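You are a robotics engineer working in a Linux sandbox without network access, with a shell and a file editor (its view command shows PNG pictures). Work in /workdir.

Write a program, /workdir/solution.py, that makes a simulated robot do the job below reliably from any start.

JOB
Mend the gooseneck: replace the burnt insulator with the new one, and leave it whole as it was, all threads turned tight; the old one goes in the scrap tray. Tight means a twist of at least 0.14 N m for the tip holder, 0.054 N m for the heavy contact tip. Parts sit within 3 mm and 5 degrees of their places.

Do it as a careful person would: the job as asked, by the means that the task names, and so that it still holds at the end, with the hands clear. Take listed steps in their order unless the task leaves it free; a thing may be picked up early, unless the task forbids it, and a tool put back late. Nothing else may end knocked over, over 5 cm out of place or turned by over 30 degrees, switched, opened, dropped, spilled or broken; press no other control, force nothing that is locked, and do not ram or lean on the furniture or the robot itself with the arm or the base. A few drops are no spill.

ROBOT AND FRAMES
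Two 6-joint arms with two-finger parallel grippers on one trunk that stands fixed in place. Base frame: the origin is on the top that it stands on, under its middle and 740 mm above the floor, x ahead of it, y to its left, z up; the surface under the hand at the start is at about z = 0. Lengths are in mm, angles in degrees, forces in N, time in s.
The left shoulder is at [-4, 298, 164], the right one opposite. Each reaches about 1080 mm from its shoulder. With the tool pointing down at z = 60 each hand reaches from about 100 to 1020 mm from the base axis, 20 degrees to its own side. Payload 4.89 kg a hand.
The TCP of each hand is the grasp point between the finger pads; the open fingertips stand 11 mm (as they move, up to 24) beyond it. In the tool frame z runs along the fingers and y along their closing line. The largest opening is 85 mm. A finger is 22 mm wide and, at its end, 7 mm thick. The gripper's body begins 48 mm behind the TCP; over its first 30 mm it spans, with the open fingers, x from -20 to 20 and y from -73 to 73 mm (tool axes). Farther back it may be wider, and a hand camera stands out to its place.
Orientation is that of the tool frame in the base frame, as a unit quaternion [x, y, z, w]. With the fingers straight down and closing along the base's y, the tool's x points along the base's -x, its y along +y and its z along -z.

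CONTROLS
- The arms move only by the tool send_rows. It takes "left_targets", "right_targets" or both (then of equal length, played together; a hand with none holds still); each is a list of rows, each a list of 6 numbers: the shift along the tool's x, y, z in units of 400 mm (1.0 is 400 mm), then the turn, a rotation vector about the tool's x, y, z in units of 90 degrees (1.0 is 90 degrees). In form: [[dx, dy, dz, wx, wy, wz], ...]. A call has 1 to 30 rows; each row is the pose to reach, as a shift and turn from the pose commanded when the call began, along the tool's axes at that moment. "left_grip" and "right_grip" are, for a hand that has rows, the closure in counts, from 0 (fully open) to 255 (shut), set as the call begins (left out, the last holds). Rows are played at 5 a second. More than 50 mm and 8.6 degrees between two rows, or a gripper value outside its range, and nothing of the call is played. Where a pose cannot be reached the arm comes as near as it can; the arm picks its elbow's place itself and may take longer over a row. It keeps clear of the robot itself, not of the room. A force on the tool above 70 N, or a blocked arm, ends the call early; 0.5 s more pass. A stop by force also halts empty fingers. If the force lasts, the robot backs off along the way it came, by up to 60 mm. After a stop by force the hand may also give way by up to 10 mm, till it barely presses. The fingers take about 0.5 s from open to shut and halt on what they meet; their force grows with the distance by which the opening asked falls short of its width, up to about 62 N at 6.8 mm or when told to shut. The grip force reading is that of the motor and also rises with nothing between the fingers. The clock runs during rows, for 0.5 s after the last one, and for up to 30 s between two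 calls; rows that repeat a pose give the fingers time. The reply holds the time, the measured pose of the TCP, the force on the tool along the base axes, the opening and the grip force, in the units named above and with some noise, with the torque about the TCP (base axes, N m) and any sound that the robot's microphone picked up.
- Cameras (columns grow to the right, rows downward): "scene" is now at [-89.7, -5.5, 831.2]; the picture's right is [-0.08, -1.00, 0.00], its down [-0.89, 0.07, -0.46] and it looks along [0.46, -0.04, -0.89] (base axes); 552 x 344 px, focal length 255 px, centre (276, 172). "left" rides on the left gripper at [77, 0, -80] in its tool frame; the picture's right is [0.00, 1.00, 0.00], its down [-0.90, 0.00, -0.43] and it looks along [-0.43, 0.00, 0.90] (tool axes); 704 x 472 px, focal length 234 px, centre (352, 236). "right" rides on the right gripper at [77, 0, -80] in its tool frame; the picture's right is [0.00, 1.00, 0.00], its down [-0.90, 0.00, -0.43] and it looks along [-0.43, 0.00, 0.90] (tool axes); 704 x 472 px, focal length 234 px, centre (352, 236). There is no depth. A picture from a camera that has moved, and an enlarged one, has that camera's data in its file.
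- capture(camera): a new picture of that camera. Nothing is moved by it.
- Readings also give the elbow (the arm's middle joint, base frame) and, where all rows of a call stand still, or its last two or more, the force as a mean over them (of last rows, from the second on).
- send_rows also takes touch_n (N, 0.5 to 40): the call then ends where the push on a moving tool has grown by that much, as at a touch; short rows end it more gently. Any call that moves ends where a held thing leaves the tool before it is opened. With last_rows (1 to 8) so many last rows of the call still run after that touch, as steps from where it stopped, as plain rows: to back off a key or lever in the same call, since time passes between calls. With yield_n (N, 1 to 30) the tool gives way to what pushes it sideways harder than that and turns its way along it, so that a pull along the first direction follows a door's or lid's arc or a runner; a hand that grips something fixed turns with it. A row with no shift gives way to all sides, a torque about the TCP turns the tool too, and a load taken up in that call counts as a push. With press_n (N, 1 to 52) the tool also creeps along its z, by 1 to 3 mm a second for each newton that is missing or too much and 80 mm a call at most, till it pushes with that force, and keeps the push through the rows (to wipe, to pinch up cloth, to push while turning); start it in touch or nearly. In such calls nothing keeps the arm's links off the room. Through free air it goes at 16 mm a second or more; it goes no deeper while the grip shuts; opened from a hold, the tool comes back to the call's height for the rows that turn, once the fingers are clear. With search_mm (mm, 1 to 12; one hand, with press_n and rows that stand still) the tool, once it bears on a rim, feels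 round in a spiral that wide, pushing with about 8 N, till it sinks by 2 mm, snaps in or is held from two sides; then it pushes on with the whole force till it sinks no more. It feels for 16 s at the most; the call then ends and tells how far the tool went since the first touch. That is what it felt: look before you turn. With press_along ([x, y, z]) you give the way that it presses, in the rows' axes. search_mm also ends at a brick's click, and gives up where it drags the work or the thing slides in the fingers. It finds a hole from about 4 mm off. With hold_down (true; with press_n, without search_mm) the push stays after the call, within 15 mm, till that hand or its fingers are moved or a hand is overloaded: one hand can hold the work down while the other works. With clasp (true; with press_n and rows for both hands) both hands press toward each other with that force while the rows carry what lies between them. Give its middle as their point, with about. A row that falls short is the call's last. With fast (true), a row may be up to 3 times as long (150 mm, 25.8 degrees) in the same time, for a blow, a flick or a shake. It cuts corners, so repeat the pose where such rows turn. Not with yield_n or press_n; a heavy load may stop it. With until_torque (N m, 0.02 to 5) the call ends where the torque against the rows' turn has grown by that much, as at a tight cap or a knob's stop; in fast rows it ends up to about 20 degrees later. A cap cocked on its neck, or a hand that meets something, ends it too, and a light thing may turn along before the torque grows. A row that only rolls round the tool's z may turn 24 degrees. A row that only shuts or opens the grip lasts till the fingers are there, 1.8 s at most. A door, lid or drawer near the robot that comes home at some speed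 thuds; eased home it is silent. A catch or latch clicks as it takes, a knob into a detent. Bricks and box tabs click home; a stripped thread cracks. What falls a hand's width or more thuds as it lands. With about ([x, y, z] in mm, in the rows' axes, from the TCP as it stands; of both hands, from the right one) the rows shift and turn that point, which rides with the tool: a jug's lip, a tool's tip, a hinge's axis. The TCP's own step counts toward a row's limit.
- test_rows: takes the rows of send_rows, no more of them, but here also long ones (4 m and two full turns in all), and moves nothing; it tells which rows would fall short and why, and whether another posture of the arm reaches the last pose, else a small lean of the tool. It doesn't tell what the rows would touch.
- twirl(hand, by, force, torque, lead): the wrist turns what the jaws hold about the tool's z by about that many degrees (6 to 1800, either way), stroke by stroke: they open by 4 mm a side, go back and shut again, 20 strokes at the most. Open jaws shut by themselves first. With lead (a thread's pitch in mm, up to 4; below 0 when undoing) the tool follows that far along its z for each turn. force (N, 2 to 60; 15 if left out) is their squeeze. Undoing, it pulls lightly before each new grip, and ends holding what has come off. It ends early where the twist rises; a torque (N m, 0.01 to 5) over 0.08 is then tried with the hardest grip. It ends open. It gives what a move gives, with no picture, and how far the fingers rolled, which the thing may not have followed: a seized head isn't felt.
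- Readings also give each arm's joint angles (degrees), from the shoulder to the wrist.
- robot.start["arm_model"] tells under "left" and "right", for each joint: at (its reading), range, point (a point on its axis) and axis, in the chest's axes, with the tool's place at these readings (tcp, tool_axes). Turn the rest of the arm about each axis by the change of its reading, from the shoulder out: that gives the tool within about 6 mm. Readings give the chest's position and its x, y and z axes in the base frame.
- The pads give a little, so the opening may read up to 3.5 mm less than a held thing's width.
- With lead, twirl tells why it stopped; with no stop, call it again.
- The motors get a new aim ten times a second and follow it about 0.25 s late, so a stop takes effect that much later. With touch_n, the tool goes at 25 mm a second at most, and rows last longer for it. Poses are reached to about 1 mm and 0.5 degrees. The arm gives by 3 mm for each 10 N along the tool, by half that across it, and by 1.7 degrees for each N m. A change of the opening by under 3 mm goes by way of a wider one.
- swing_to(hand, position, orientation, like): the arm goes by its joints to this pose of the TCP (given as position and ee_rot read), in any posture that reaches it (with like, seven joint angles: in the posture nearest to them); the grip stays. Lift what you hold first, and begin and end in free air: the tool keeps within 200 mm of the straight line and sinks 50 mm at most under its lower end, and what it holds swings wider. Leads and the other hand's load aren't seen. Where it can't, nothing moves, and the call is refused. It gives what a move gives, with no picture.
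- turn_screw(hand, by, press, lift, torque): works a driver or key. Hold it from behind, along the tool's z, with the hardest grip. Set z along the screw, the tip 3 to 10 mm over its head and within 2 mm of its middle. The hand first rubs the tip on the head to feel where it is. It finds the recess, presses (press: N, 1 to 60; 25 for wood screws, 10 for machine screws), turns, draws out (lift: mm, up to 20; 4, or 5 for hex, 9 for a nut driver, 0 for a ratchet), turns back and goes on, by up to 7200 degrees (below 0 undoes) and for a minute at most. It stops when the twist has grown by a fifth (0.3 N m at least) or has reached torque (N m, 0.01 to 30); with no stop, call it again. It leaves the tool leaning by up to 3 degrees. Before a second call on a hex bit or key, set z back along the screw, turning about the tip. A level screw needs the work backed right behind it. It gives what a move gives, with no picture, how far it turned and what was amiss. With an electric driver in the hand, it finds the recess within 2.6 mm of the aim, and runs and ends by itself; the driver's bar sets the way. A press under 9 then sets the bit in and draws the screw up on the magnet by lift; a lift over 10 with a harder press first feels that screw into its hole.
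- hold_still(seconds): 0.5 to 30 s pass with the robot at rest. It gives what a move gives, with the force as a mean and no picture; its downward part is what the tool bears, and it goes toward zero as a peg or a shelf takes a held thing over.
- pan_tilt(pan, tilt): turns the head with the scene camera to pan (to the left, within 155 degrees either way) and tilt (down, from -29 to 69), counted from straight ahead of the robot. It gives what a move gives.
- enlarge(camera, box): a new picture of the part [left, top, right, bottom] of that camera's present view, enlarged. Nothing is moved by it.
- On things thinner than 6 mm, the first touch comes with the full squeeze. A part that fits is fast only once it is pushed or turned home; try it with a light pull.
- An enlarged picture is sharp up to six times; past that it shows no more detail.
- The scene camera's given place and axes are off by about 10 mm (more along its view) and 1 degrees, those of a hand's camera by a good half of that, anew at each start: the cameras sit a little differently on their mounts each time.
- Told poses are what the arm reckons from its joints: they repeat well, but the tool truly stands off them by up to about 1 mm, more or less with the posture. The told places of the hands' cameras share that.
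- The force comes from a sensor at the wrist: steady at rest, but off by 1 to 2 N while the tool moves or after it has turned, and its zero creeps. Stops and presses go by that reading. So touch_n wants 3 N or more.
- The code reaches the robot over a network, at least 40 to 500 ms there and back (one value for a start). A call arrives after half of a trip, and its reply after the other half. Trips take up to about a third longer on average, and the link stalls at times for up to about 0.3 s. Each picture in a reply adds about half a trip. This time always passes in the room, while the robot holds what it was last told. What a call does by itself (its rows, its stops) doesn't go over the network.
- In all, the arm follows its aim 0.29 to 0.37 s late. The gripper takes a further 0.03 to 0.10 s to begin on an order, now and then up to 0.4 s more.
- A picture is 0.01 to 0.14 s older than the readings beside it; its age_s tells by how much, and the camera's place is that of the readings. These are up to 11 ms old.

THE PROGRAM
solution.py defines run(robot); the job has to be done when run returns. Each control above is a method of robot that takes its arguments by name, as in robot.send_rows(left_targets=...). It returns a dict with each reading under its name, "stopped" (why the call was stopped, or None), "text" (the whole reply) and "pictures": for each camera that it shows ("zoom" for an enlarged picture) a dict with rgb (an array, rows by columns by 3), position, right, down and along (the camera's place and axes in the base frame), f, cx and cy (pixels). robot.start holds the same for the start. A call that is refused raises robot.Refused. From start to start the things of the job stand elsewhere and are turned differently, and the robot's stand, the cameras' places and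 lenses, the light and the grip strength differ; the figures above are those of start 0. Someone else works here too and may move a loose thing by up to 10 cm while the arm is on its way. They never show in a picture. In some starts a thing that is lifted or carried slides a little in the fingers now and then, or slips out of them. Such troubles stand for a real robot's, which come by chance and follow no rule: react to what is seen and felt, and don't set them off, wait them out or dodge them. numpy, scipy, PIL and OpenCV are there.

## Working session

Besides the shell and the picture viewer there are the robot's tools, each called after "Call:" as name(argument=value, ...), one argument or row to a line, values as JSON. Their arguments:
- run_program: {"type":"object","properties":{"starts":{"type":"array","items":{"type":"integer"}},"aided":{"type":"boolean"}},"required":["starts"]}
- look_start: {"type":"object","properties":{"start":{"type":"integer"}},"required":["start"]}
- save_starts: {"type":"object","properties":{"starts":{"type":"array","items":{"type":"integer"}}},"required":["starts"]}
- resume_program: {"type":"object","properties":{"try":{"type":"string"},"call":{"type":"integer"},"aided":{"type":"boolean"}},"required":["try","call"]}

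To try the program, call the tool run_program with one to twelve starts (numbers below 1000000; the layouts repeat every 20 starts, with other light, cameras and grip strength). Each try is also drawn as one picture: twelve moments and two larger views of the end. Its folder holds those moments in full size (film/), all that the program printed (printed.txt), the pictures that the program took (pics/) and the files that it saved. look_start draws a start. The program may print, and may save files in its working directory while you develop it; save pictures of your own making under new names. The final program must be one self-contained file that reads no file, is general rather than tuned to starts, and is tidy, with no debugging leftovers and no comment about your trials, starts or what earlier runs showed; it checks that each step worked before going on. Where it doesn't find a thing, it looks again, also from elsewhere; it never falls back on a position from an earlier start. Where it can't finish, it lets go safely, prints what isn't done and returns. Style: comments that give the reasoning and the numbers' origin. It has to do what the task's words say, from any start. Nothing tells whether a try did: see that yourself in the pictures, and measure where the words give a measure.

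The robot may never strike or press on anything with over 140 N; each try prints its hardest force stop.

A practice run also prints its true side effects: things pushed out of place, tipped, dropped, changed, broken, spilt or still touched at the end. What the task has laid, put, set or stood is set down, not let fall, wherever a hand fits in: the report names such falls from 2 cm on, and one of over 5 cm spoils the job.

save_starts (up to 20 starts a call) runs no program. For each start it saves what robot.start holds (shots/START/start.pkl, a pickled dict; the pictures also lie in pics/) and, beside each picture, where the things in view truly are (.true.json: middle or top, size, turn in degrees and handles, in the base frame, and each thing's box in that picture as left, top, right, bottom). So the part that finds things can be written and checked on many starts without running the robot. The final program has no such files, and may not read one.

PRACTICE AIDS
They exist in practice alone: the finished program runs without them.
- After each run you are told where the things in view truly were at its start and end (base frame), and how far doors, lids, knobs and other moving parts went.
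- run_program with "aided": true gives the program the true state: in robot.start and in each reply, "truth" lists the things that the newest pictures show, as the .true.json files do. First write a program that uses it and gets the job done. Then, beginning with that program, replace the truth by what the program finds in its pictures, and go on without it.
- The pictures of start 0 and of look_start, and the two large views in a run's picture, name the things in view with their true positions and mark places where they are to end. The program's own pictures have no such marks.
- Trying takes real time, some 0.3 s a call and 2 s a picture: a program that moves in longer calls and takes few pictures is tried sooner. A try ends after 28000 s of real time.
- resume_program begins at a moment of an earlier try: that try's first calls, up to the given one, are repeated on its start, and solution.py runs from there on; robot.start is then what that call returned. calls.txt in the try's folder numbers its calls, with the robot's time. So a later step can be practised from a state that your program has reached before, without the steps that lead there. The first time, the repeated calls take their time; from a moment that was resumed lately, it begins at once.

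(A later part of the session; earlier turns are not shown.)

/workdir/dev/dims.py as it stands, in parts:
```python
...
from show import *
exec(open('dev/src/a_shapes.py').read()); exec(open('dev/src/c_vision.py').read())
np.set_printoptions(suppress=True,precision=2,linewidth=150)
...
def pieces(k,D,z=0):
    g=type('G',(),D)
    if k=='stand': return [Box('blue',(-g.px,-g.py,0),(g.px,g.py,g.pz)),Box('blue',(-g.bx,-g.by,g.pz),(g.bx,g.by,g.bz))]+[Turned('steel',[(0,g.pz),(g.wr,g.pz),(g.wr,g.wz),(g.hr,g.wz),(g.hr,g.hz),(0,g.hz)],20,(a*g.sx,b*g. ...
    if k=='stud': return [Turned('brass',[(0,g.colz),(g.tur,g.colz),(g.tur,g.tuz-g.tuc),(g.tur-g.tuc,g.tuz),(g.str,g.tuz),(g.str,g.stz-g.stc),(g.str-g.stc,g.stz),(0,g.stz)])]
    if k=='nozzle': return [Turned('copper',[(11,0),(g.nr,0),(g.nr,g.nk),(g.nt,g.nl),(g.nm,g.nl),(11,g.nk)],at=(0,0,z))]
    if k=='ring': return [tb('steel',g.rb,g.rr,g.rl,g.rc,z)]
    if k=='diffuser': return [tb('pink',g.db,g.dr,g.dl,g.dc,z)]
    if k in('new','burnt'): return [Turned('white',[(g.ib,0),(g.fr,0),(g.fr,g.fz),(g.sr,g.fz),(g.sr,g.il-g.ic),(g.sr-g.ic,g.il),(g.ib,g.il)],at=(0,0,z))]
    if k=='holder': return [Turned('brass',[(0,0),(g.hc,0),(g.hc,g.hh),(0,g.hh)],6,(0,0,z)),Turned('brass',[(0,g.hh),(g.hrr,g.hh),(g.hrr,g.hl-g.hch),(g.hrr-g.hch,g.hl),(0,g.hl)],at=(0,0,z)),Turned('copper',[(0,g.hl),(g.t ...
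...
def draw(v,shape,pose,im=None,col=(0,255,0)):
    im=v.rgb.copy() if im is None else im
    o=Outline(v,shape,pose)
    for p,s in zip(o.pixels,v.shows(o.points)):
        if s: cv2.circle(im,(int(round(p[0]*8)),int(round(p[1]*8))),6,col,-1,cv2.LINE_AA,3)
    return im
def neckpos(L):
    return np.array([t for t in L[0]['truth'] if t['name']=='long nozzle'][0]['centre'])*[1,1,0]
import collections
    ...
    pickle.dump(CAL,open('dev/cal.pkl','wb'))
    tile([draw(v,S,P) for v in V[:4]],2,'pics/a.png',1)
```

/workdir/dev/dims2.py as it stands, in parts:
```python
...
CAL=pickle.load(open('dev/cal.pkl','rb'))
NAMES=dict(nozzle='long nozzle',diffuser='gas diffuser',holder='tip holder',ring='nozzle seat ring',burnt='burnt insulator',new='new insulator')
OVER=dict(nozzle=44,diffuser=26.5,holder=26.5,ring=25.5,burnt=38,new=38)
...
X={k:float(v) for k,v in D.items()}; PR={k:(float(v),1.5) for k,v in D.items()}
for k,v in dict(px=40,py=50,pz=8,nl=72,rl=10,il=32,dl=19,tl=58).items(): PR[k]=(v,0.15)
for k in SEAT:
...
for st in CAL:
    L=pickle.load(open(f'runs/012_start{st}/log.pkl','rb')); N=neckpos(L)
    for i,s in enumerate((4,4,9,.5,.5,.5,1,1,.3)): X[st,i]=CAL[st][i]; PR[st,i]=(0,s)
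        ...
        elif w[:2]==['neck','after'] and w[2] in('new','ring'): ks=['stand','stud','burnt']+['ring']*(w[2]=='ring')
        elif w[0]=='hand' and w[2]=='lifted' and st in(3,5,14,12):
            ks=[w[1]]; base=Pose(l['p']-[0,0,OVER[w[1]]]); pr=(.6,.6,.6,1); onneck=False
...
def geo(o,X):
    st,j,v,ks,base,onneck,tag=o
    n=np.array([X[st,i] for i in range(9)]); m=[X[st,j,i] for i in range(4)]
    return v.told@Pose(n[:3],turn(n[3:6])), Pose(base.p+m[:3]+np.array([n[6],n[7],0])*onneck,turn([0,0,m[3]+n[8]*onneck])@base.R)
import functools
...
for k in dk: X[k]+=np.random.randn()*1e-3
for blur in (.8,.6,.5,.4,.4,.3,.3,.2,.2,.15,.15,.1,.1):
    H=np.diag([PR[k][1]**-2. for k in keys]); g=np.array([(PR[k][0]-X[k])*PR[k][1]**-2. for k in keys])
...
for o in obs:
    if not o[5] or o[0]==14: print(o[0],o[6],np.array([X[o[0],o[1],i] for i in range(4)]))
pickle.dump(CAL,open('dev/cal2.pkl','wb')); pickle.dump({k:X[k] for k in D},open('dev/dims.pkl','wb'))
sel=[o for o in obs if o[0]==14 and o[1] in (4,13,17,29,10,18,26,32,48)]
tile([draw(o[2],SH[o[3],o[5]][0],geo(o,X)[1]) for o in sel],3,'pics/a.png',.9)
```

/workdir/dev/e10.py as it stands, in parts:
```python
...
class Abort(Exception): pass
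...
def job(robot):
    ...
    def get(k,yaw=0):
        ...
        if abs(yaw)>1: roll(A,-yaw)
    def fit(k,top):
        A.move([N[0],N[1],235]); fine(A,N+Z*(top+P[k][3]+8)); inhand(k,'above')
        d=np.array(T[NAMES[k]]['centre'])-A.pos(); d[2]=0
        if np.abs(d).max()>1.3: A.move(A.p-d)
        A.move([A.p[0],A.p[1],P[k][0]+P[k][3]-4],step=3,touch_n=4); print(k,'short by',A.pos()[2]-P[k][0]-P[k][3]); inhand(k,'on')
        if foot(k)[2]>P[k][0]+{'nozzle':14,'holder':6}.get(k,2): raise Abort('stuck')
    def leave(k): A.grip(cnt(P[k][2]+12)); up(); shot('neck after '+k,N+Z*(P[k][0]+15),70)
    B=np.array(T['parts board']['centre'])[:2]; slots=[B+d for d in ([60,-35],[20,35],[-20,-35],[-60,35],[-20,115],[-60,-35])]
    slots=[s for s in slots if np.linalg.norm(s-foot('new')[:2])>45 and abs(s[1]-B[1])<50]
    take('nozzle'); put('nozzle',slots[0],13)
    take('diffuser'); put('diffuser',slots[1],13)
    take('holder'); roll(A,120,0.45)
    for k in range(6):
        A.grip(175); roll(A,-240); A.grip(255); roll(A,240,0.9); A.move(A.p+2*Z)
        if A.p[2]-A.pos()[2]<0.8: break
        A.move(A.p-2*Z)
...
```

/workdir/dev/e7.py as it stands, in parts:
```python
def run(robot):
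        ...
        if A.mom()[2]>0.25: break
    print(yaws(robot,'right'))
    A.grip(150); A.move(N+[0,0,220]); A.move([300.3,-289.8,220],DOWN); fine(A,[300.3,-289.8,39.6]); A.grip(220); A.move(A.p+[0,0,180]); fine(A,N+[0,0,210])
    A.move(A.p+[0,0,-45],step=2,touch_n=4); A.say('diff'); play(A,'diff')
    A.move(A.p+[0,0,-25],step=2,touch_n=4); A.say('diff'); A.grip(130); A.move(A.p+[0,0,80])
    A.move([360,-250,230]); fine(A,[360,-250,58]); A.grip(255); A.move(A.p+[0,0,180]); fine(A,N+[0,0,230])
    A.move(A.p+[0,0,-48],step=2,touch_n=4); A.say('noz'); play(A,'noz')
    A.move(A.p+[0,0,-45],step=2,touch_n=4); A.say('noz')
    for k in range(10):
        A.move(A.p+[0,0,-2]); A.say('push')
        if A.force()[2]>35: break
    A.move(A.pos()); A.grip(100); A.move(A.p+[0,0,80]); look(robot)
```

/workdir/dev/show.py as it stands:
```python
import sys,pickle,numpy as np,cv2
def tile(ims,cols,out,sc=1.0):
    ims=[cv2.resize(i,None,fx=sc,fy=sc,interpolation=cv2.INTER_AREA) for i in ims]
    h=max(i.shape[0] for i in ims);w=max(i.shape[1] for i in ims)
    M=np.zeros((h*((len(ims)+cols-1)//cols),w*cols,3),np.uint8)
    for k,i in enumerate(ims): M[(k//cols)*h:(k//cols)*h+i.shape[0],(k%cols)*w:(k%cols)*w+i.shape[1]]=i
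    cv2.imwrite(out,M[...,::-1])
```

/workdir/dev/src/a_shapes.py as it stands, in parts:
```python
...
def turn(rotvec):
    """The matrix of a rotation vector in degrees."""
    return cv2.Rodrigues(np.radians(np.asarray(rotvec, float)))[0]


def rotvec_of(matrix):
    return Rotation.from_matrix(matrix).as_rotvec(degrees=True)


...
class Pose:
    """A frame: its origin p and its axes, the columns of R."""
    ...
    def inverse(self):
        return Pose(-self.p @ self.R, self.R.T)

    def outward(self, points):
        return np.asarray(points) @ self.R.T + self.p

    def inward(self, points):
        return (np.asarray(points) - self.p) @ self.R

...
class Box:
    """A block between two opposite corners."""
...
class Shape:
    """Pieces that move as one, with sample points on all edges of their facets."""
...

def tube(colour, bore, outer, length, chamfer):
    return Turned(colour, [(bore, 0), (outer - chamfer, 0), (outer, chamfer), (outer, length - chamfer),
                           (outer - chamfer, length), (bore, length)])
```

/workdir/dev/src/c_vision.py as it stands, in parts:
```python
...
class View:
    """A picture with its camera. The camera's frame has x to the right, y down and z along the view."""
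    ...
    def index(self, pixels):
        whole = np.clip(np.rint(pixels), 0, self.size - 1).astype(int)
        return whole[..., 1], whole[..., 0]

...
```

View /workdir/pics/a.png

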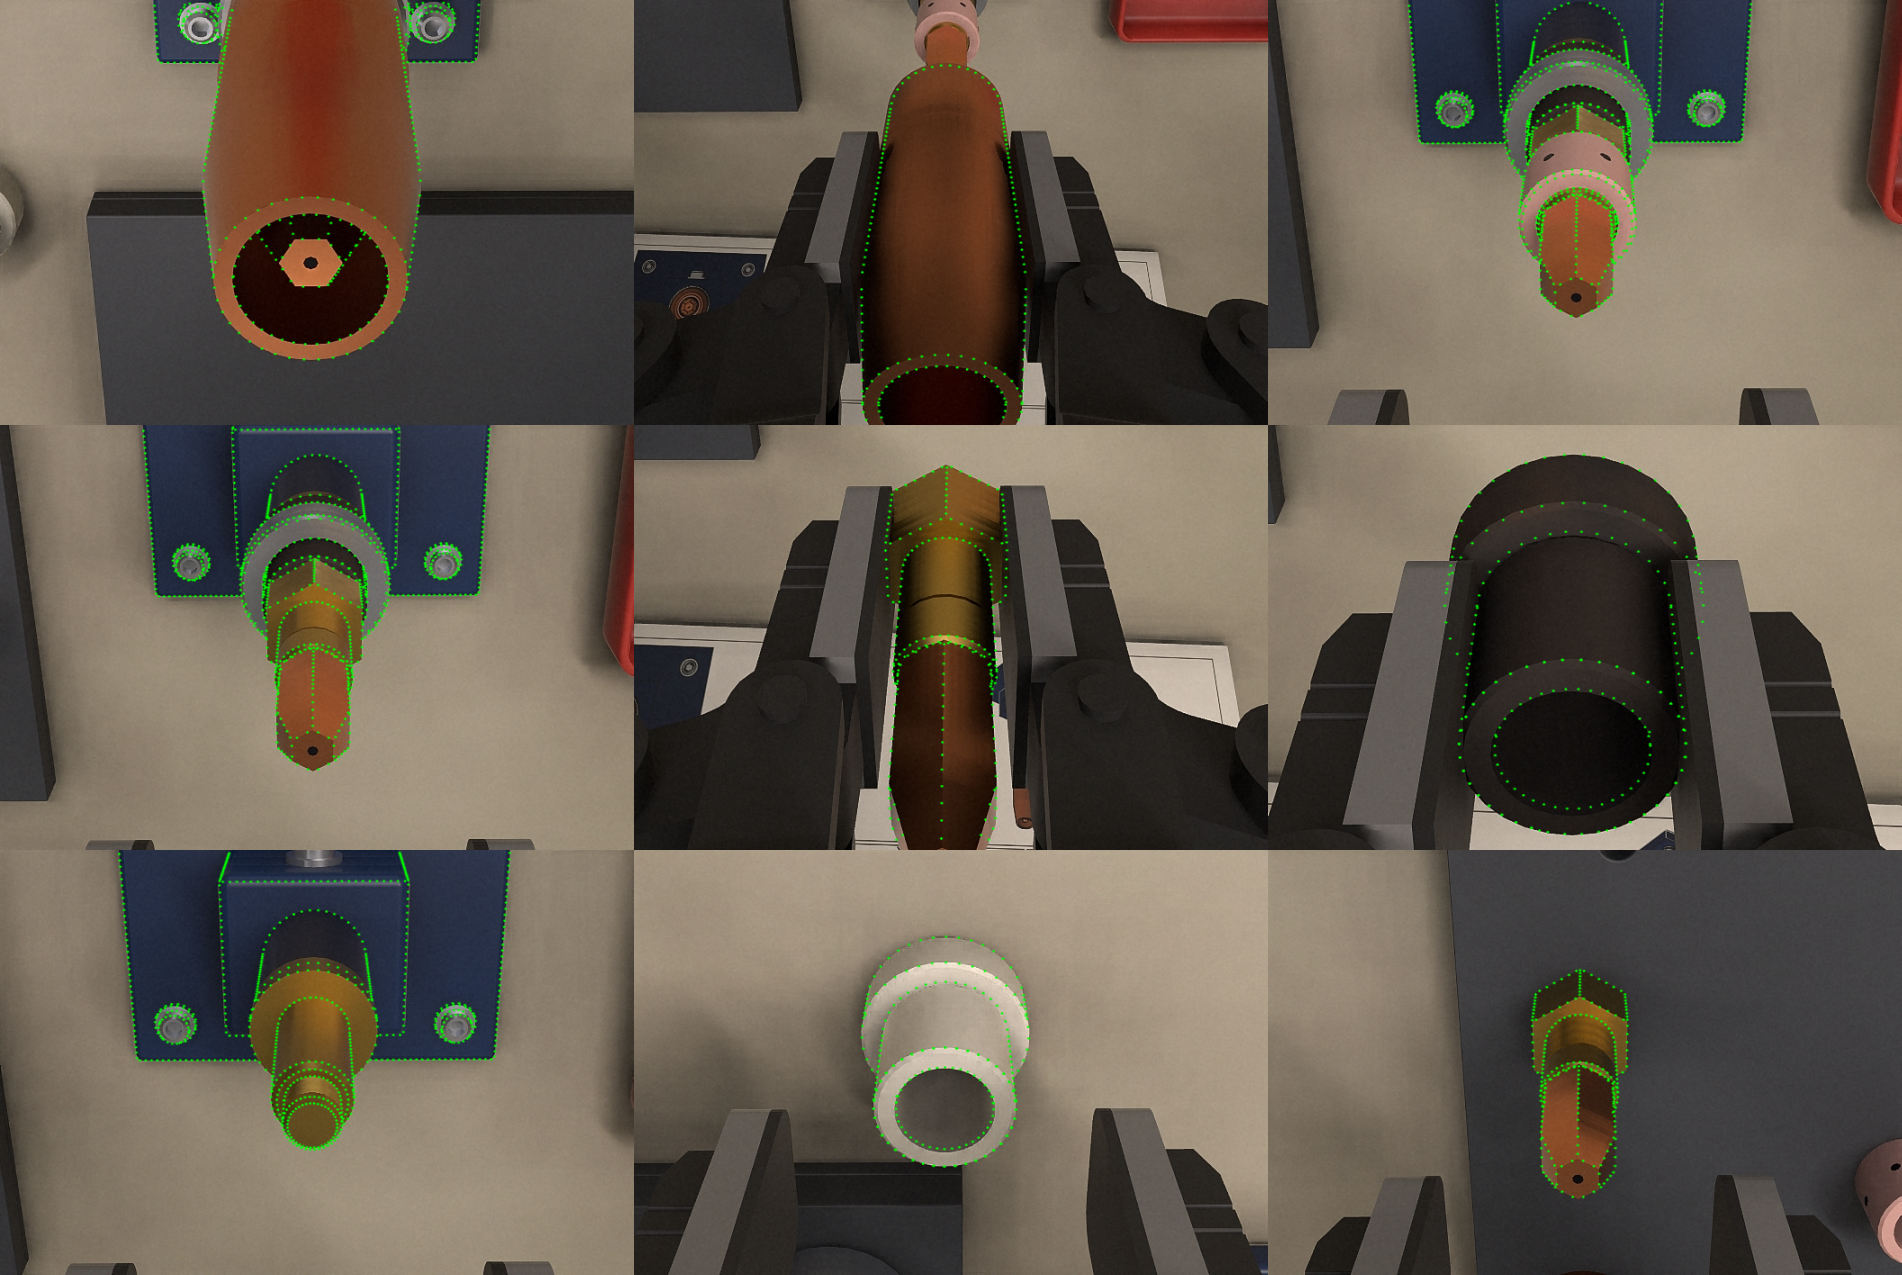

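```bash
cd /workdir; cat > dev/t2.py <<'E'
exec(open('dev/dims.py').read().split("if __name__")[0])
CAL=pickle.load(open('dev/cal2.pkl','rb'))
for st in (14,5):
  L=pickle.load(open(f'runs/012_start{st}/log.pkl','rb')); n=CAL[st]
  for j in (3,5,7,13,14,18,26,32,33,34,35,50,51):
    l=L[j]; T=Pose(l['p'],Rotation.from_quat(l['q']).as_matrix()); v=View(l['pic'],Pose(n[:3],turn(n[3:6])))
    m=T.inverse()@v.told
    print(st,l['tag'],m.p,rotvec_of(m.R),l['p'],l['w'])
ims=[]
L=pickle.load(open(f'runs/012_start14/log.pkl','rb')); n=CAL[14]
for j in (33,34,35,26,50,51):
    l=L[j]; T=Pose(l['p'],Rotation.from_quat(l['q']).as_matrix()); v=View(l['pic'],Pose(n[:3],turn(n[3:6]))); w=l['w']
    tip=np.sqrt(57.5**2-(37-(85.4-w)/2)**2)-33
    im=v.rgb.copy()
    for s in (-1,1): draw(v,Shape(Box('x',(-11,s*w/2,tip-38),(11,s*(w/2+8),tip))),T,im)
    ims.append(im)
tile(ims,3,'pics/a.png',.8)
E
python dev/t2.py
```

```text
14 cal [ 76.    -0.82 -79.  ] [-20.15 -19.99  88.34] [300.2 -50.4 215.4] 85.1
14 cal [ 77.51  -0.85 -79.37] [-19.77 -20.01  88.33] [300.  -50.5 215.2] 85.1
14 cal [ 77.79   1.14 -79.23] [-20.02 -19.86  88.36] [300.1 -50.4 215.1] 85.1
14 neck before diffuser [ 77.78  -0.96 -79.51] [-19.94 -19.89  88.38] [299.8 -49.9 234.9] 38.0
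14 hand diffuser lifted [ 77.64  -0.9  -79.36] [-19.94 -20.04  88.34] [299.6 -50.  234.7] 20.0
14 hand holder lifted [ 76.74  -0.81 -79.95] [-19.91 -20.08  88.35] [299.5 -50.2 234.3] 17.6
14 hand burnt lifted [ 77.34  -1.05 -79.15] [-19.86 -20.    88.41] [299.7 -50.1 235. ] 20.9
14 hover new [ 77.5   -0.64 -79.1 ] [-19.95 -20.06  88.38] [ 206.8 -143.4   67.1] 39.2
14 around new [ 77.34  -0.85 -79.35] [-19.91 -19.98  88.39] [ 207.1 -143.1   38.4] 39.2
14 hand new gripped [ 77.34  -0.69 -79.46] [-19.83 -20.06  88.37] [ 207.1 -143.2   38.5] 20.9
14 hand new above [ 77.64  -0.79 -79.56] [-19.84 -20.07  88.38] [300.3 -49.9 170.2] 20.9
14 hand holder gripped [ 77.55  -1.34 -78.96] [-19.91 -20.01  88.4 ] [ 306.2 -235.2   39.8] 17.6
14 hand holder above [ 77.38   0.74 -79.21] [-20.   -19.76  88.43] [299.2 -49.8 159. ] 17.6
5 cal [ 76.1   0.7 -79. ] [-20.08 -20.03  88.34] [300.  -50.4 214.9] 85.2
5 cal [ 76.14  -0.49 -78.85] [-19.98 -20.02  88.27] [299.8 -50.4 215.3] 85.2
5 cal [ 77.39  -0.71 -78.93] [-19.87 -19.93  88.31] [299.8 -50.4 215.1] 85.2
5 neck before diffuser [ 76.04  -0.61 -78.55] [-20.04 -19.94  88.39] [299.6 -49.9 235.4] 38.0
5 hand diffuser lifted [ 76.1  -0.3 -78.4] [-19.96 -20.12  88.33] [299.7 -50.2 235.7] 20.0
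5 hand holder lifted [ 76.02  -0.75 -78.99] [-19.99 -20.02  88.32] [299.8 -50.1 234.8] 17.6
5 hand burnt lifted [ 75.8   -0.78 -78.8 ] [-19.89 -20.08  88.31] [300.2 -50.2 235.2] 20.8
5 hover new [ 76.27   1.02 -78.89] [-20.04 -19.99  88.31] [303.1  -8.8  74.7] 39.2
5 around new [ 76.17   0.85 -78.78] [-20.05 -20.07  88.3 ] [303.2  -9.3  45.4] 39.2
5 hand new gripped [ 76.07   0.85 -78.68] [-20.04 -20.06  88.3 ] [303.2  -9.2  45.6] 20.8
5 hand new above [ 76.04  -0.59 -78.55] [-19.88 -20.02  88.28] [299.6 -50.1 170.2] 20.8
5 hand holder gripped [ 76.    -0.85 -78.9 ] [-20.04 -20.05  88.26] [ 303.6 -234.6   39.5] 17.6
5 hand holder above [ 77.37  -0.36 -78.9 ] [-20.01 -19.91  88.28] [299.8 -50.  158.6] 17.6
```

View /workdir/pics/a.png

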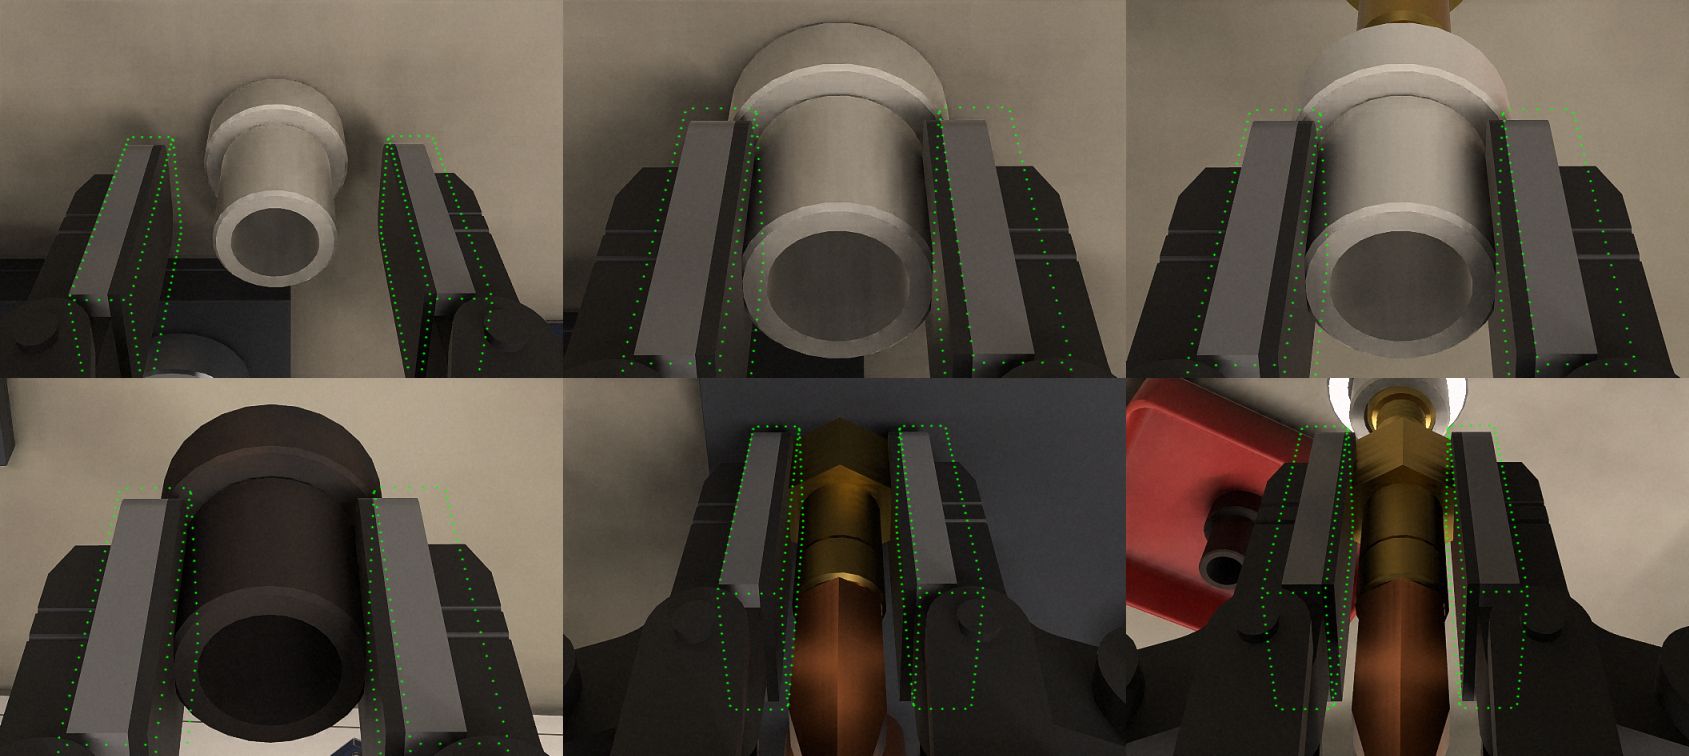

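```bash
cd /workdir; cat > dev/t2.py <<'E'
exec(open('dev/dims.py').read().split("if __name__")[0])
CAL=pickle.load(open('dev/cal2.pkl','rb'))
for st in CAL:
  L=pickle.load(open(f'runs/012_start{st}/log.pkl','rb')); n=CAL[st]
  o=[]
  for j in (0,1,3,5,7):
    l=L[j]; T=Pose(l['p'],Rotation.from_quat(l['q']).as_matrix()); 
    o.append(np.array(l['pic']['position'])-T.outward([77,0,-80]))
  print(st,*o,n[6:8])
for st in (0,1,2,3,14):
  s=pickle.load(open(f'shots/{st}/start.pkl','rb'))
  for side in ('left','right'):
    T=Pose(s[side+'_position'],Rotation.from_quat(s[side+'_ee_rot']).as_matrix()); p=s['pictures'][side]
    print(st,side,T.inward(p['position']),p['f'],p['cx'],p['cy'],p['along'],s[side+'_ee_rot'])
print({k:v for k,v in L[5]['pic'].items() if k!='rgb'},L[5]['keys'],L[0]['keys'],L[5]['q'])
E
python dev/t2.py
```

```text
1 [ 0.82  0.18 -0.09] [ 0.82  0.08 -0.19] [ 0.95 -0.21 -0.59] [ 1.08  0.16 -0.56] [ 0.88  0.05 -0.67] [0.92 0.44]
2 [-0.48  0.68 -0.39] [-0.38  0.58 -0.29] [-0.33  0.89 -0.79] [-0.25  0.46 -0.65] [-0.12  0.51 -0.94] [0.04 0.71]
3 [-0.04 -1.01  0.05] [ 0.16 -1.11  0.15] [-0.46 -1.   -0.6 ] [-0.25 -0.64 -0.49] [-0.23 -1.04 -0.45] [-1.14 -0.88]
4 [-0.6  -1.16 -0.5 ] [-0.7  -0.96 -0.6 ] [-0.75 -1.11 -0.69] [-0.58 -0.99 -0.75] [-1.22 -0.88 -0.76] [-0.56 -0.12]
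5 [ 0.92 -0.92 -0.99] [ 1.02 -1.12 -0.89] [ 0.7 -0.9 -1. ] [ 0.94 -0.33 -1.15] [ 0.8  -0.13 -1.07] [ 1.15 -0.74]
12 [-0.34 -0.57 -0.44] [-0.04 -0.67 -0.34] [-0.64 -0.4  -0.8 ] [-0.72 -0.35 -0.5 ] [-0.73 -0.34 -0.54] [-0.03 -0.14]
14 [-0.84 -1.26 -0.65] [-0.64 -1.36 -0.55] [-0.83 -1.   -1.  ] [-0.35 -0.93 -0.63] [-0.8  -1.13 -0.77] [-0.57 -1.12]
17 [-1.64 -0.21 -0.95] [-1.54 -0.31 -0.85] [-1.52 -0.1  -0.9 ] [-0.85 -0.02 -0.99] [-1.63  0.11 -0.79] [-0.79  0.21]
0 left [ 77.2   0.1 -79.4] 233.5 352.0 236.0 [ 0.43 -0.   -0.9 ] [0.0, 1.0, 0.0, 0.0]
0 right [ 77.7  -0.3 -79.4] 233.5 352.0 236.0 [ 0.43 -0.   -0.9 ] [0.0, 1.0, 0.0, 0.0]
1 left [ 77.    -0.05 -79.9 ] 233.5 352.0 236.0 [ 0.43  0.   -0.9 ] [0.001, 1.0, 0.0, 0.0]
1 right [ 76.24   0.49 -79.55] 233.5 352.0 236.0 [ 0.43 -0.   -0.9 ] [-0.001, 1.0, -0.001, 0.001]
2 left [ 76.7   0.  -79. ] 233.5 352.0 236.0 [ 0.43  0.   -0.9 ] [0.0, 1.0, 0.0, 0.0]
2 right [ 77.5    1.05 -79.2 ] 233.5 352.0 236.0 [ 0.43  0.   -0.9 ] [-0.001, 1.0, 0.0, 0.0]
3 left [ 76.9   0.1 -79.5] 233.5 352.0 236.0 [ 0.43 -0.   -0.9 ] [0.0, 1.0, 0.0, 0.0]
3 right [ 77.2  -1.  -79.4] 233.5 352.0 236.0 [ 0.43  0.   -0.9 ] [0.001, 1.0, 0.001, 0.0]
14 left [ 77.2   -0.35 -79.3 ] 233.5 352.0 236.0 [ 0.43 -0.   -0.9 ] [0.001, 1.0, 0.0, 0.0]
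14 right [ 77.5  -1.2 -79. ] 233.5 352.0 236.0 [ 0.43 -0.   -0.9 ] [0.0, 1.0, 0.0, 0.0]
{'position': array([ 172.9, -113.5,  294. ]), 'right': array([-0.17,  0.98, -0.  ]), 'down': array([0.89, 0.16, 0.43]), 'along': array([ 0.43,  0.07, -0.9 ]), 'f': 483.4, 'cx': 352.0, 'cy': 242.2, 'age_s': 0.085} ['stopped', 'text', '2.07 times; it has an f, cx and cy of its own', 'truth', 'pictures'] ['stopped', 'text', 'taken', 'truth', 'pictures'] [-0.09  1.    0.    0.  ]
```

```bash
cd /workdir; grep -h "lifted" runs/012_start14/printed.txt runs/012_start3/printed.txt; python - <<'E'
import pickle
D=pickle.load(open('dev/dims.pkl','rb')); D.update(ic=.8,il=32,fz=11,fc=.8,nr0=13.8,nr=13.8,nk=48,rl=10,rc=.8,dl=19,dc=.8,postz=79); pickle.dump(D,open('dev/dims.pkl','wb'))
L=pickle.load(open('runs/012_start14/log.pkl','rb')); print(L[5]['pic']['right'].tolist())
s=open('dev/dims.py').read()
s=s.replace("(g.fr,g.fz),(g.sr,g.fz)","(g.fr,g.fz-g.fc),(g.fr-g.fc,g.fz),(g.sr,g.fz)").replace("(g.nr,0),","(g.nr0,0),")
s=s.replace("def neckpos",'''MA=np.arcsin(0.43)
MOUNT=Pose([77,0,-79.4],np.array([[0,1,0],[-np.cos(MA),0,-np.sin(MA)],[-np.sin(MA),0,np.cos(MA)]]).T)
def load(st,run='012'):
    L=pickle.load(open(f'runs/{run}_start{st}/log.pkl','rb'))
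    for l in L:
        p=l['pic']; R=np.array([p[k] for k in('right','down','along')]).T@MOUNT.R.T
        l['tool']=Pose(l['p'],R); p['position']=l['tool'].outward(MOUNT.p)
    return L
def neckpos''').replace("L=pickle.load(open(f'runs/012_start{st}/log.pkl','rb')); N=","L=load(st); N=")
open('dev/dims.py','w').write(s)
s=open('dev/dims2.py').read()
s=s.replace("L=pickle.load(open(f'runs/012_start{st}/log.pkl','rb')); N=","L=load(st); X[st,9]=0; PR[st,9]=(0,1); N=").replace("range(9)","range(10)")
s=s.replace("Pose(n[:3],turn(n[3:6])), Pose(base","Pose(n[:3],turn(n[3:6])*[1,1,1-n[9]/100]), Pose(base")
s=s.replace("tl=58).items(): PR[k]=(v,0.15)","tl=58,ic=.8,fc=.8,rc=.8,dc=.8).items(): PR[k]=(v,0.15 if v>1 else .03)")
s=s.replace("w[2]=='lifted' and st in(3,5,14,12)","(w[2]=='lifted' or w[1:]==['new','above']) and st in(3,5,14,12)")
s=s.replace("(.8,.6,.5,.4,.4,.3,.3,.2,.2,.15,.15,.1,.1)","(.6,.5,.4,.3,.3,.2,.2,.2,.15,.15,.15,.1,.1,.1)").replace("if not o[5] or o[0]==14","if o[6].startswith('hand')").replace("(4,13,17,29,10,18,26,32,48)","(14,22,35,64)").replace("3,'pics/a.png',.9","2,'pics/a.png',1")
open('dev/dims2.py','w').write(s)
E
python dev/dims.py; python dev/dims2.py
```

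```text
nozzle lifted t 31.4 off [-0.3 -0.2  0.3] tilt 0 w 28.1 52.0 
diffuser lifted t 53.6 off [-0.4  0.  -0.3] tilt 0 w 20.0 53.1 
holder lifted t 138.1 off [-1.5  0.2  0.8] tilt 0 w 17.6 52.8 
ring lifted t 164.4 off [0.2 0.  0.7] tilt 0 w 30.8 52.9 
burnt lifted t 187.1 off [-0.3  0.1  0. ] tilt 0 w 20.9 52.3 
nozzle lifted t 31.0 off [-0.4  0.2  0.5] tilt 0 w 27.9 63.0 
diffuser lifted t 53.6 off [-0.2  0.3  0.7] tilt 0 w 20.1 62.7 
holder lifted t 135.9 off [-1.2 -0.4 -0.7] tilt 0 w 17.7 63.4 
ring lifted t 160.1 off [ 0.8 -0.  -1.1] tilt 0 w 30.9 62.8 
burnt lifted t 181.8 off [-0.5  0.5 -0.3] tilt 0 w 20.7 62.4 
[-0.1758, 0.9845, -0.001]
1 [  2.55  -0.76 -11.11  -0.36  -0.41  -0.21  -0.03   0.33   0.08] [0.87 0.55 0.84 0.42 0.84 0.41] 3.0 483.4
2 [ 1.35  6.92 -2.09 -0.   -0.15 -0.08 -0.06 -0.02  0.32] [0.82 0.38 0.8  0.31 0.81 0.29] 2.8 483.4
3 [-0.2   3.9  -0.91 -0.29 -0.13 -0.06 -0.94 -0.07 -0.26] [0.87 0.42 0.86 0.32 0.86 0.32] 2.5 483.4
4 [-1.08  6.    2.01 -0.48 -0.07  0.03  0.28  0.81 -0.69] [0.85 0.33 0.83 0.29 0.84 0.29] 2.2 483.4
5 [ -2.45  -3.18 -14.93  -0.37  -0.34  -0.09   0.4   -0.28   0.18] [0.8  0.53 0.78 0.46 0.82 0.41] 2.0 483.4
12 [ 5.45 -2.14 -2.73  0.31 -0.13 -0.15  0.4   0.17 -0.14] [0.83 0.53 0.78 0.48 0.82 0.43] 2.1 483.4
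14 [ 1.07 -0.96  1.48 -0.41  0.08  0.03  0.1   0.05  0.25] [0.87 0.5  0.82 0.41 0.85 0.37] 2.3 483.4
17 [-0.87  5.32 -4.64 -0.11  0.2   0.06  0.38  0.32 -0.62] [0.82 0.35 0.77 0.34 0.81 0.33] 2.8 483.4
120
{'px': 39.58, 'py': 49.86, 'pz': 7.74, 'bx': 18.81, 'by': 21.44, 'bz': 40.67, 'sx': 28.29, 'sy': 38.29, 'wr': 5.55, 'wz': 9.35, 'hr': 4.11, 'hz': 13.04, 'nr': 13.38, 'nk': 52.71, 'nt': 10.63, 'nm': 8.48, 'nl': 72.12, 'rr': 15.68, 'rb': 10.92, 'rc': 0.66, 'rl': 9.53, 'postr': 12.18, 'postz': 76.67, 'colr': 12.65, 'colz': 84.84, 'tur': 7.12, 'tuz': 116.97, 'tuc': 1.02, 'str': 5.0, 'stz': 124.73, 'stc': 1.17, 'fr': 14.12, 'fz': 10.73, 'sr': 10.56, 'ib': 7.41, 'ic': 0.7, 'il': 31.53, 'dr': 10.15, 'db': 7.0, 'dc': 0.71, 'dl': 18.6, 'hc': 10.37, 'hh': 13.84, 'hrr': 6.65, 'hl': 33.82, 'hch': 0.64, 'tc': 6.57, 'tk': 50.85, 'te': 3.63, 'tl': 57.98, 'th': 0.6, 'fc': 0.76, 'nr0': 14.07, 'seatburnt': 85.17, 'seatnew': 85.0, 'seatring': 96.31, 'seatholder': 116.64, 'seatdiffuser': 130.91, 'seatnozzle': 106.07}
1 [  2.74  -1.09 -10.58  -0.44  -0.46  -0.2    0.03   0.36   0.04  -0.54]
2 [ 1.72  6.77 -1.8  -0.03 -0.27  0.14  0.02 -0.07  0.1  -0.39]
3 [-0.12  3.56  0.31 -0.4  -0.16 -0.21 -0.93 -0.   -0.06 -0.78]
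4 [-1.42  5.58  2.95 -0.61  0.05 -0.43  0.24  0.92 -0.21 -0.66]
5 [ -2.28  -3.37 -14.19  -0.41  -0.39   0.06   0.39  -0.27   0.05  -0.6 ]
12 [ 5.43 -2.57 -2.31  0.21 -0.13 -0.29  0.42  0.22 -0.   -0.56]
14 [ 1.21 -1.28  1.7  -0.53  0.03  0.21  0.09  0.07  0.07 -0.45]
17 [-1.39  5.24 -4.21 -0.14  0.35 -0.26  0.41  0.38 -0.18 -0.43]
3 hand nozzle lifted [-0.3   0.08 -0.39 -0.  ]
3 hand diffuser lifted [-0.64  0.1  -0.62 -0.01]
3 hand holder lifted [0.03 0.09 0.64 0.01]
3 hand ring lifted [-1.11 -0.01  1.06 -0.01]
3 hand burnt lifted [-0.55 -0.    0.09 -0.02]
3 hand new above [-0.68  0.07  0.02 -0.03]
5 hand nozzle lifted [ 0.23 -0.17 -0.01 -0.06]
5 hand diffuser lifted [ 0.3  -0.18  0.01  0.02]
5 hand holder lifted [ 0.04 -0.26 -0.25  0.17]
5 hand ring lifted [ 0.24 -0.01  0.02 -0.03]
5 hand burnt lifted [ 0.09 -0.06 -0.32  0.02]
5 hand new above [-0.04 -0.06  0.54  0.01]
12 hand nozzle lifted [ 0.5   0.12 -0.35  0.05]
12 hand diffuser lifted [0.37 0.02 0.45 0.03]
12 hand holder lifted [ 0.01  0.    0.1  -0.19]
14 hand nozzle lifted [-0.17 -0.04 -0.14  0.01]
14 hand diffuser lifted [-0.16 -0.15  0.32 -0.01]
14 hand holder lifted [-0.35 -0.05 -1.33  0.13]
14 hand ring lifted [-0.58 -0.1  -0.2   0.03]
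14 hand burnt lifted [ 0.1  -0.09  0.38 -0.02]
14 hand new above [-0.1  -0.04 -0.28 -0.01]
```

View /workdir/pics/a.png

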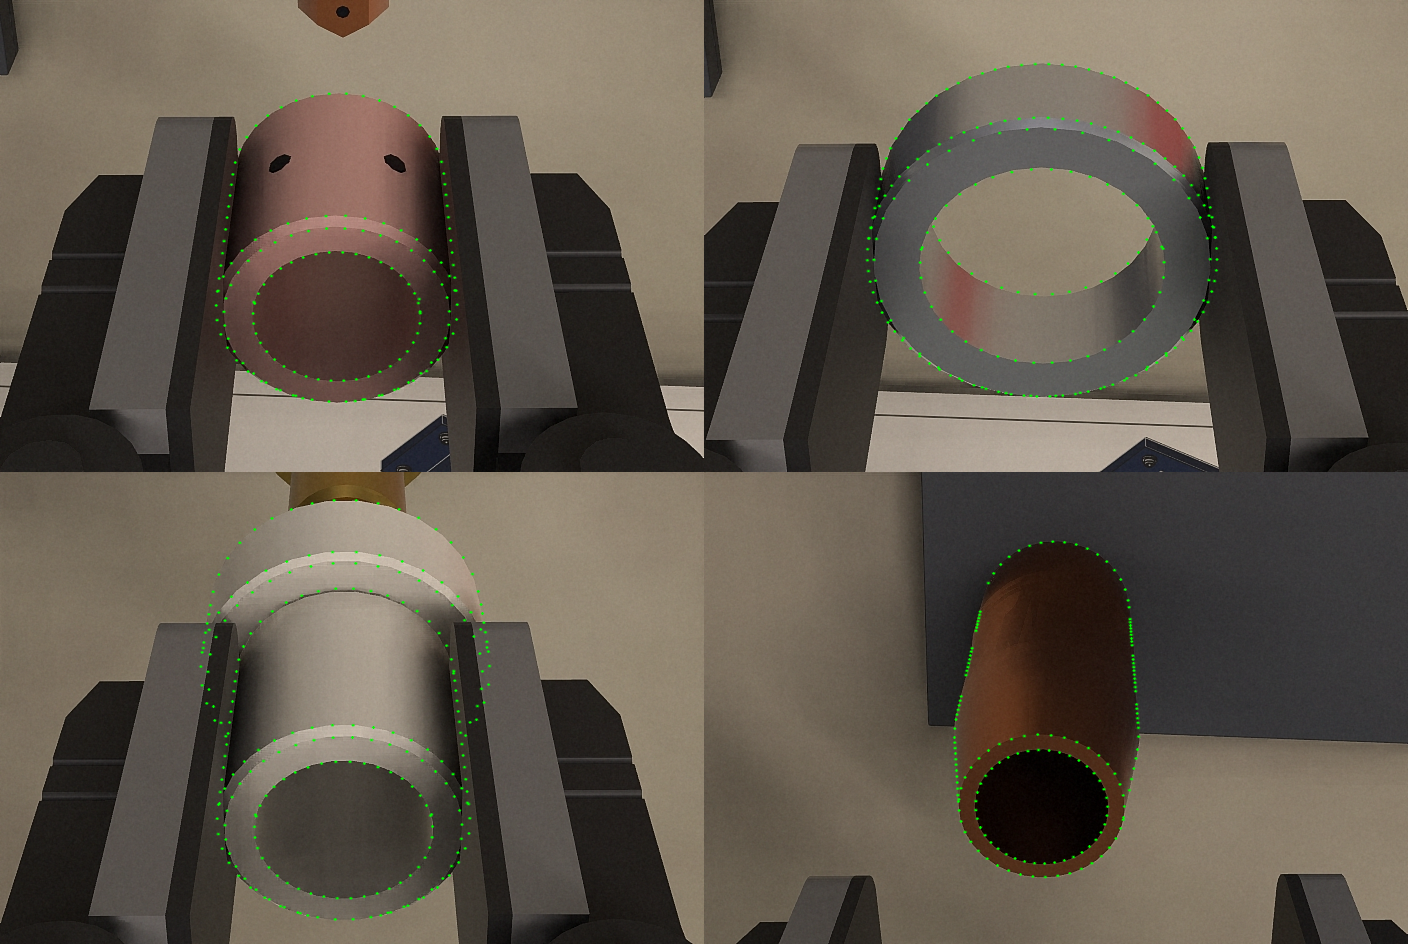

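```bash
cd /workdir; python - <<'E'
s=open('dev/src/a_shapes.py').read()
s=s[:s.index('def tube(')]
open('dev/src/a_shapes.py','w').write(s)
import pickle,json,glob,numpy as np
for st in range(20):
    T={}
    for f in glob.glob(f'shots/{st}/**/*.true.json',recursive=True):
        d=json.load(open(f)); d=d if isinstance(d,list) else d.get('things',d)
        for t in d: T[t['name']]=t
    n=np.array(T['long nozzle']['centre'])*[1,1,0]
    print(st,n[:2],*[(k[:5],(np.array(T[k]['centre'])-n).tolist(),T[k]['yaw'],T[k]['tilt']) for k in('leaflet','new insulator','parts board') if k in T])
s=pickle.load(open('shots/0/start.pkl','rb')); print(s['arm_model']['left'])
for st in range(0,20,3):
    s=pickle.load(open(f'shots/{st}/start.pkl','rb')); print(s['left_position'],s['right_position'],s['chest position'])
E
cat > dev/t2.py <<'E'
exec(open('dev/dims.py').read().split("if __name__")[0])
CAL=pickle.load(open('dev/cal.pkl','rb'))
ims=[]
for st,j in((14,27),(14,2),(12,1),(2,1)):
  L=load(st); n=CAL[st]; l=L[j]; v=View(l['pic'],Pose(n[:3],turn(n[3:6]))); N=neckpos(L)
  T=Shape(Box('r',(-60,-50,0),(60,50,4)),*[Box('r',(-60*a,47*a,4),(60*a,50*a,25)) for a in(1,-1)],*[Box('r',(57*a,-50*a,4),(60*a,50*a,25)) for a in(1,-1)])
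  im=draw(v,T,Pose(N+[0,140,0]))
  t=[t for t in L[0]['truth'] if t['name']=='parts board'][0]
  ims.append(draw(v,Shape(Box('r',(-85,-60,0),(85,60,13))),Pose(t['centre'][:2]+[0],turn([0,0,t['yaw']+90])),im))
tile(ims,2,'pics/a.png',1)
E
python dev/t2.py
```

```text
0 [ 300. -100.] ('leafl', [293.0, -101.0, 133.0], -98.0, 0) ('new i', [87.0, -67.0, 16.0], -149.0, 0)
1 [300. -50.] ('leafl', [284.0, 16.0, 133.0], -82.0, 0) ('new i', [-66.0, -196.0, 29.0], 125.0, 0)
2 [ 250. -100.] ('leafl', [243.0, -40.0, 133.0], -92.0, 0) ('new i', [12.0, 36.0, 26.0], -1.0, 13) ('parts', [25.0, -150.0, 7.0], -90.0, 0)
3 [300. -50.] ('leafl', [283.0, -44.0, 133.0], -82.0, 0) ('new i', [-56.0, 42.0, 16.0], 122.0, 0)
4 [ 250. -150.] ('leafl', [252.0, 36.0, 133.0], -90.0, 0) ('new i', [-103.0, -45.0, 16.0], -27.0, 0)
5 [300. -50.] ('leafl', [252.0, -113.0, 133.0], -92.0, 0) ('new i', [3.0, 41.0, 24.0], -96.0, 0) ('parts', [25.0, -150.0, 7.0], -90.0, 0)
6 [300. -50.] ('leafl', [284.0, -44.0, 133.0], -101.0, 0) ('new i', [6.0, -47.0, 24.0], 145.0, 0) ('parts', [25.0, -150.0, 7.0], -90.0, 0)
7 [300. -50.] ('leafl', [267.0, -48.0, 133.0], -78.0, 0) ('new i', [-9.0, -47.0, 24.0], -74.0, 0)
8 [ 250. -100.] ('leafl', [296.0, -31.0, 133.0], -91.0, 0) ('new i', [-8.0, 38.0, 26.0], -97.0, 11)
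9 [ 300. -150.] ('leafl', [313.0, -23.0, 133.0], -94.0, 0) ('new i', [73.0, 15.0, 16.0], -157.0, 0)
10 [ 250. -100.] ('leafl', [290.0, -129.0, 133.0], -85.0, 0) ('new i', [68.0, 2.0, 16.0], 41.0, 0)
11 [ 300. -100.] ('leafl', [288.0, -1.0, 133.0], -88.0, 0) ('new i', [-15.0, 42.0, 27.0], 41.0, 14)
12 [ 300. -100.] ('leafl', [307.0, -90.0, 133.0], -93.0, 0) ('new i', [-36.0, -79.0, 13.0], -174.0, 100)
13 [300. -50.] ('leafl', [262.0, 17.0, 133.0], -80.0, 0) ('new i', [55.0, 29.0, 16.0], 103.0, 0) ('parts', [25.0, -150.0, 7.0], -90.0, 0)
14 [300. -50.] ('leafl', [315.0, -71.0, 133.0], -93.0, 0) ('new i', [-93.0, -93.0, 16.0], -32.0, 0) ('parts', [25.0, -150.0, 7.0], -90.0, 0)
15 [250. -50.] ('leafl', [264.0, -73.0, 133.0], -85.0, 0) ('new i', [-96.0, -111.0, 16.0], -168.0, 0) ('parts', [25.0, -150.0, 7.0], -90.0, 0)
16 [ 250. -100.] ('leafl', [285.0, 14.0, 133.0], -84.0, 0) ('new i', [-72.0, 38.0, 16.0], -34.0, 0)
17 [ 250. -100.] ('leafl', [276.0, 5.0, 133.0], -100.0, 0) ('new i', [28.0, -39.0, 24.0], 51.0, 0)
18 [ 250. -100.] ('leafl', [291.0, 26.0, 133.0], -81.0, 0) ('new i', [-74.0, -44.0, 16.0], 68.0, 0)
19 [ 250. -100.] ('leafl', [295.0, -81.0, 133.0], -92.0, 0) ('new i', [81.0, -74.0, 13.0], 70.0, 100)
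{'at': [27.67, 6.89, 0.0, 71.73, 78.61, 90.0, 27.66], 'range': [[-170.0, 170.0], [-95.0, 112.0], [0.0, 0.0], [2.0, 164.0], [-66.0, 273.0], [-170.0, 170.0], [-175.0, 175.0]], 'point': [[60.0, 420.0, 0.0], [-4.1, 297.8, 0.0], [-4.1, 297.8, 0.0], [101.9, 390.1, 422.0], [442.2, 211.7, 499.3], [383.3, 99.2, 499.3], [471.8, 52.8, 399.3]], 'axis': [[0.0, 0.0, -1.0], [0.4643, 0.8857, 0.0], [0.0, 0.0, 0.0], [0.4643, 0.8857, 0.0], [-0.4643, -0.8857, 0.0], [0.8857, -0.4643, -0.0001], [0.0002, 0.0, 1.0]], 'slides': [False, False, False, False, False, False, False], 'tcp': [471.8, 52.8, 257.2], 'tool_axes': [[-1.0, 0.0001, 0.0002], [0.0001, 1.0, 0.0], [-0.0002, 0.0, -1.0]]}
[471.8, 52.7, 421.3] [513.0, -436.7, 388.2] [-0.1, -0.2, 164.0]
[524.5, 199.2, 395.3] [504.9, -242.7, 427.4] [-0.1, -0.0, 163.9]
[530.8, 182.4, 393.2] [476.8, -295.7, 390.6] [0.1, 0.0, 164.0]
[474.7, -0.2, 388.5] [447.5, -511.6, 436.3] [-0.1, -0.1, 164.1]
[555.5, 77.2, 353.2] [553.2, -420.9, 404.6] [0.2, -0.0, 164.0]
[381.4, 74.9, 420.1] [445.0, -341.4, 365.7] [0.0, -0.0, 164.0]
[475.1, 0.2, 438.8] [459.0, -500.2, 390.0] [0.0, -0.1, 164.0]
```

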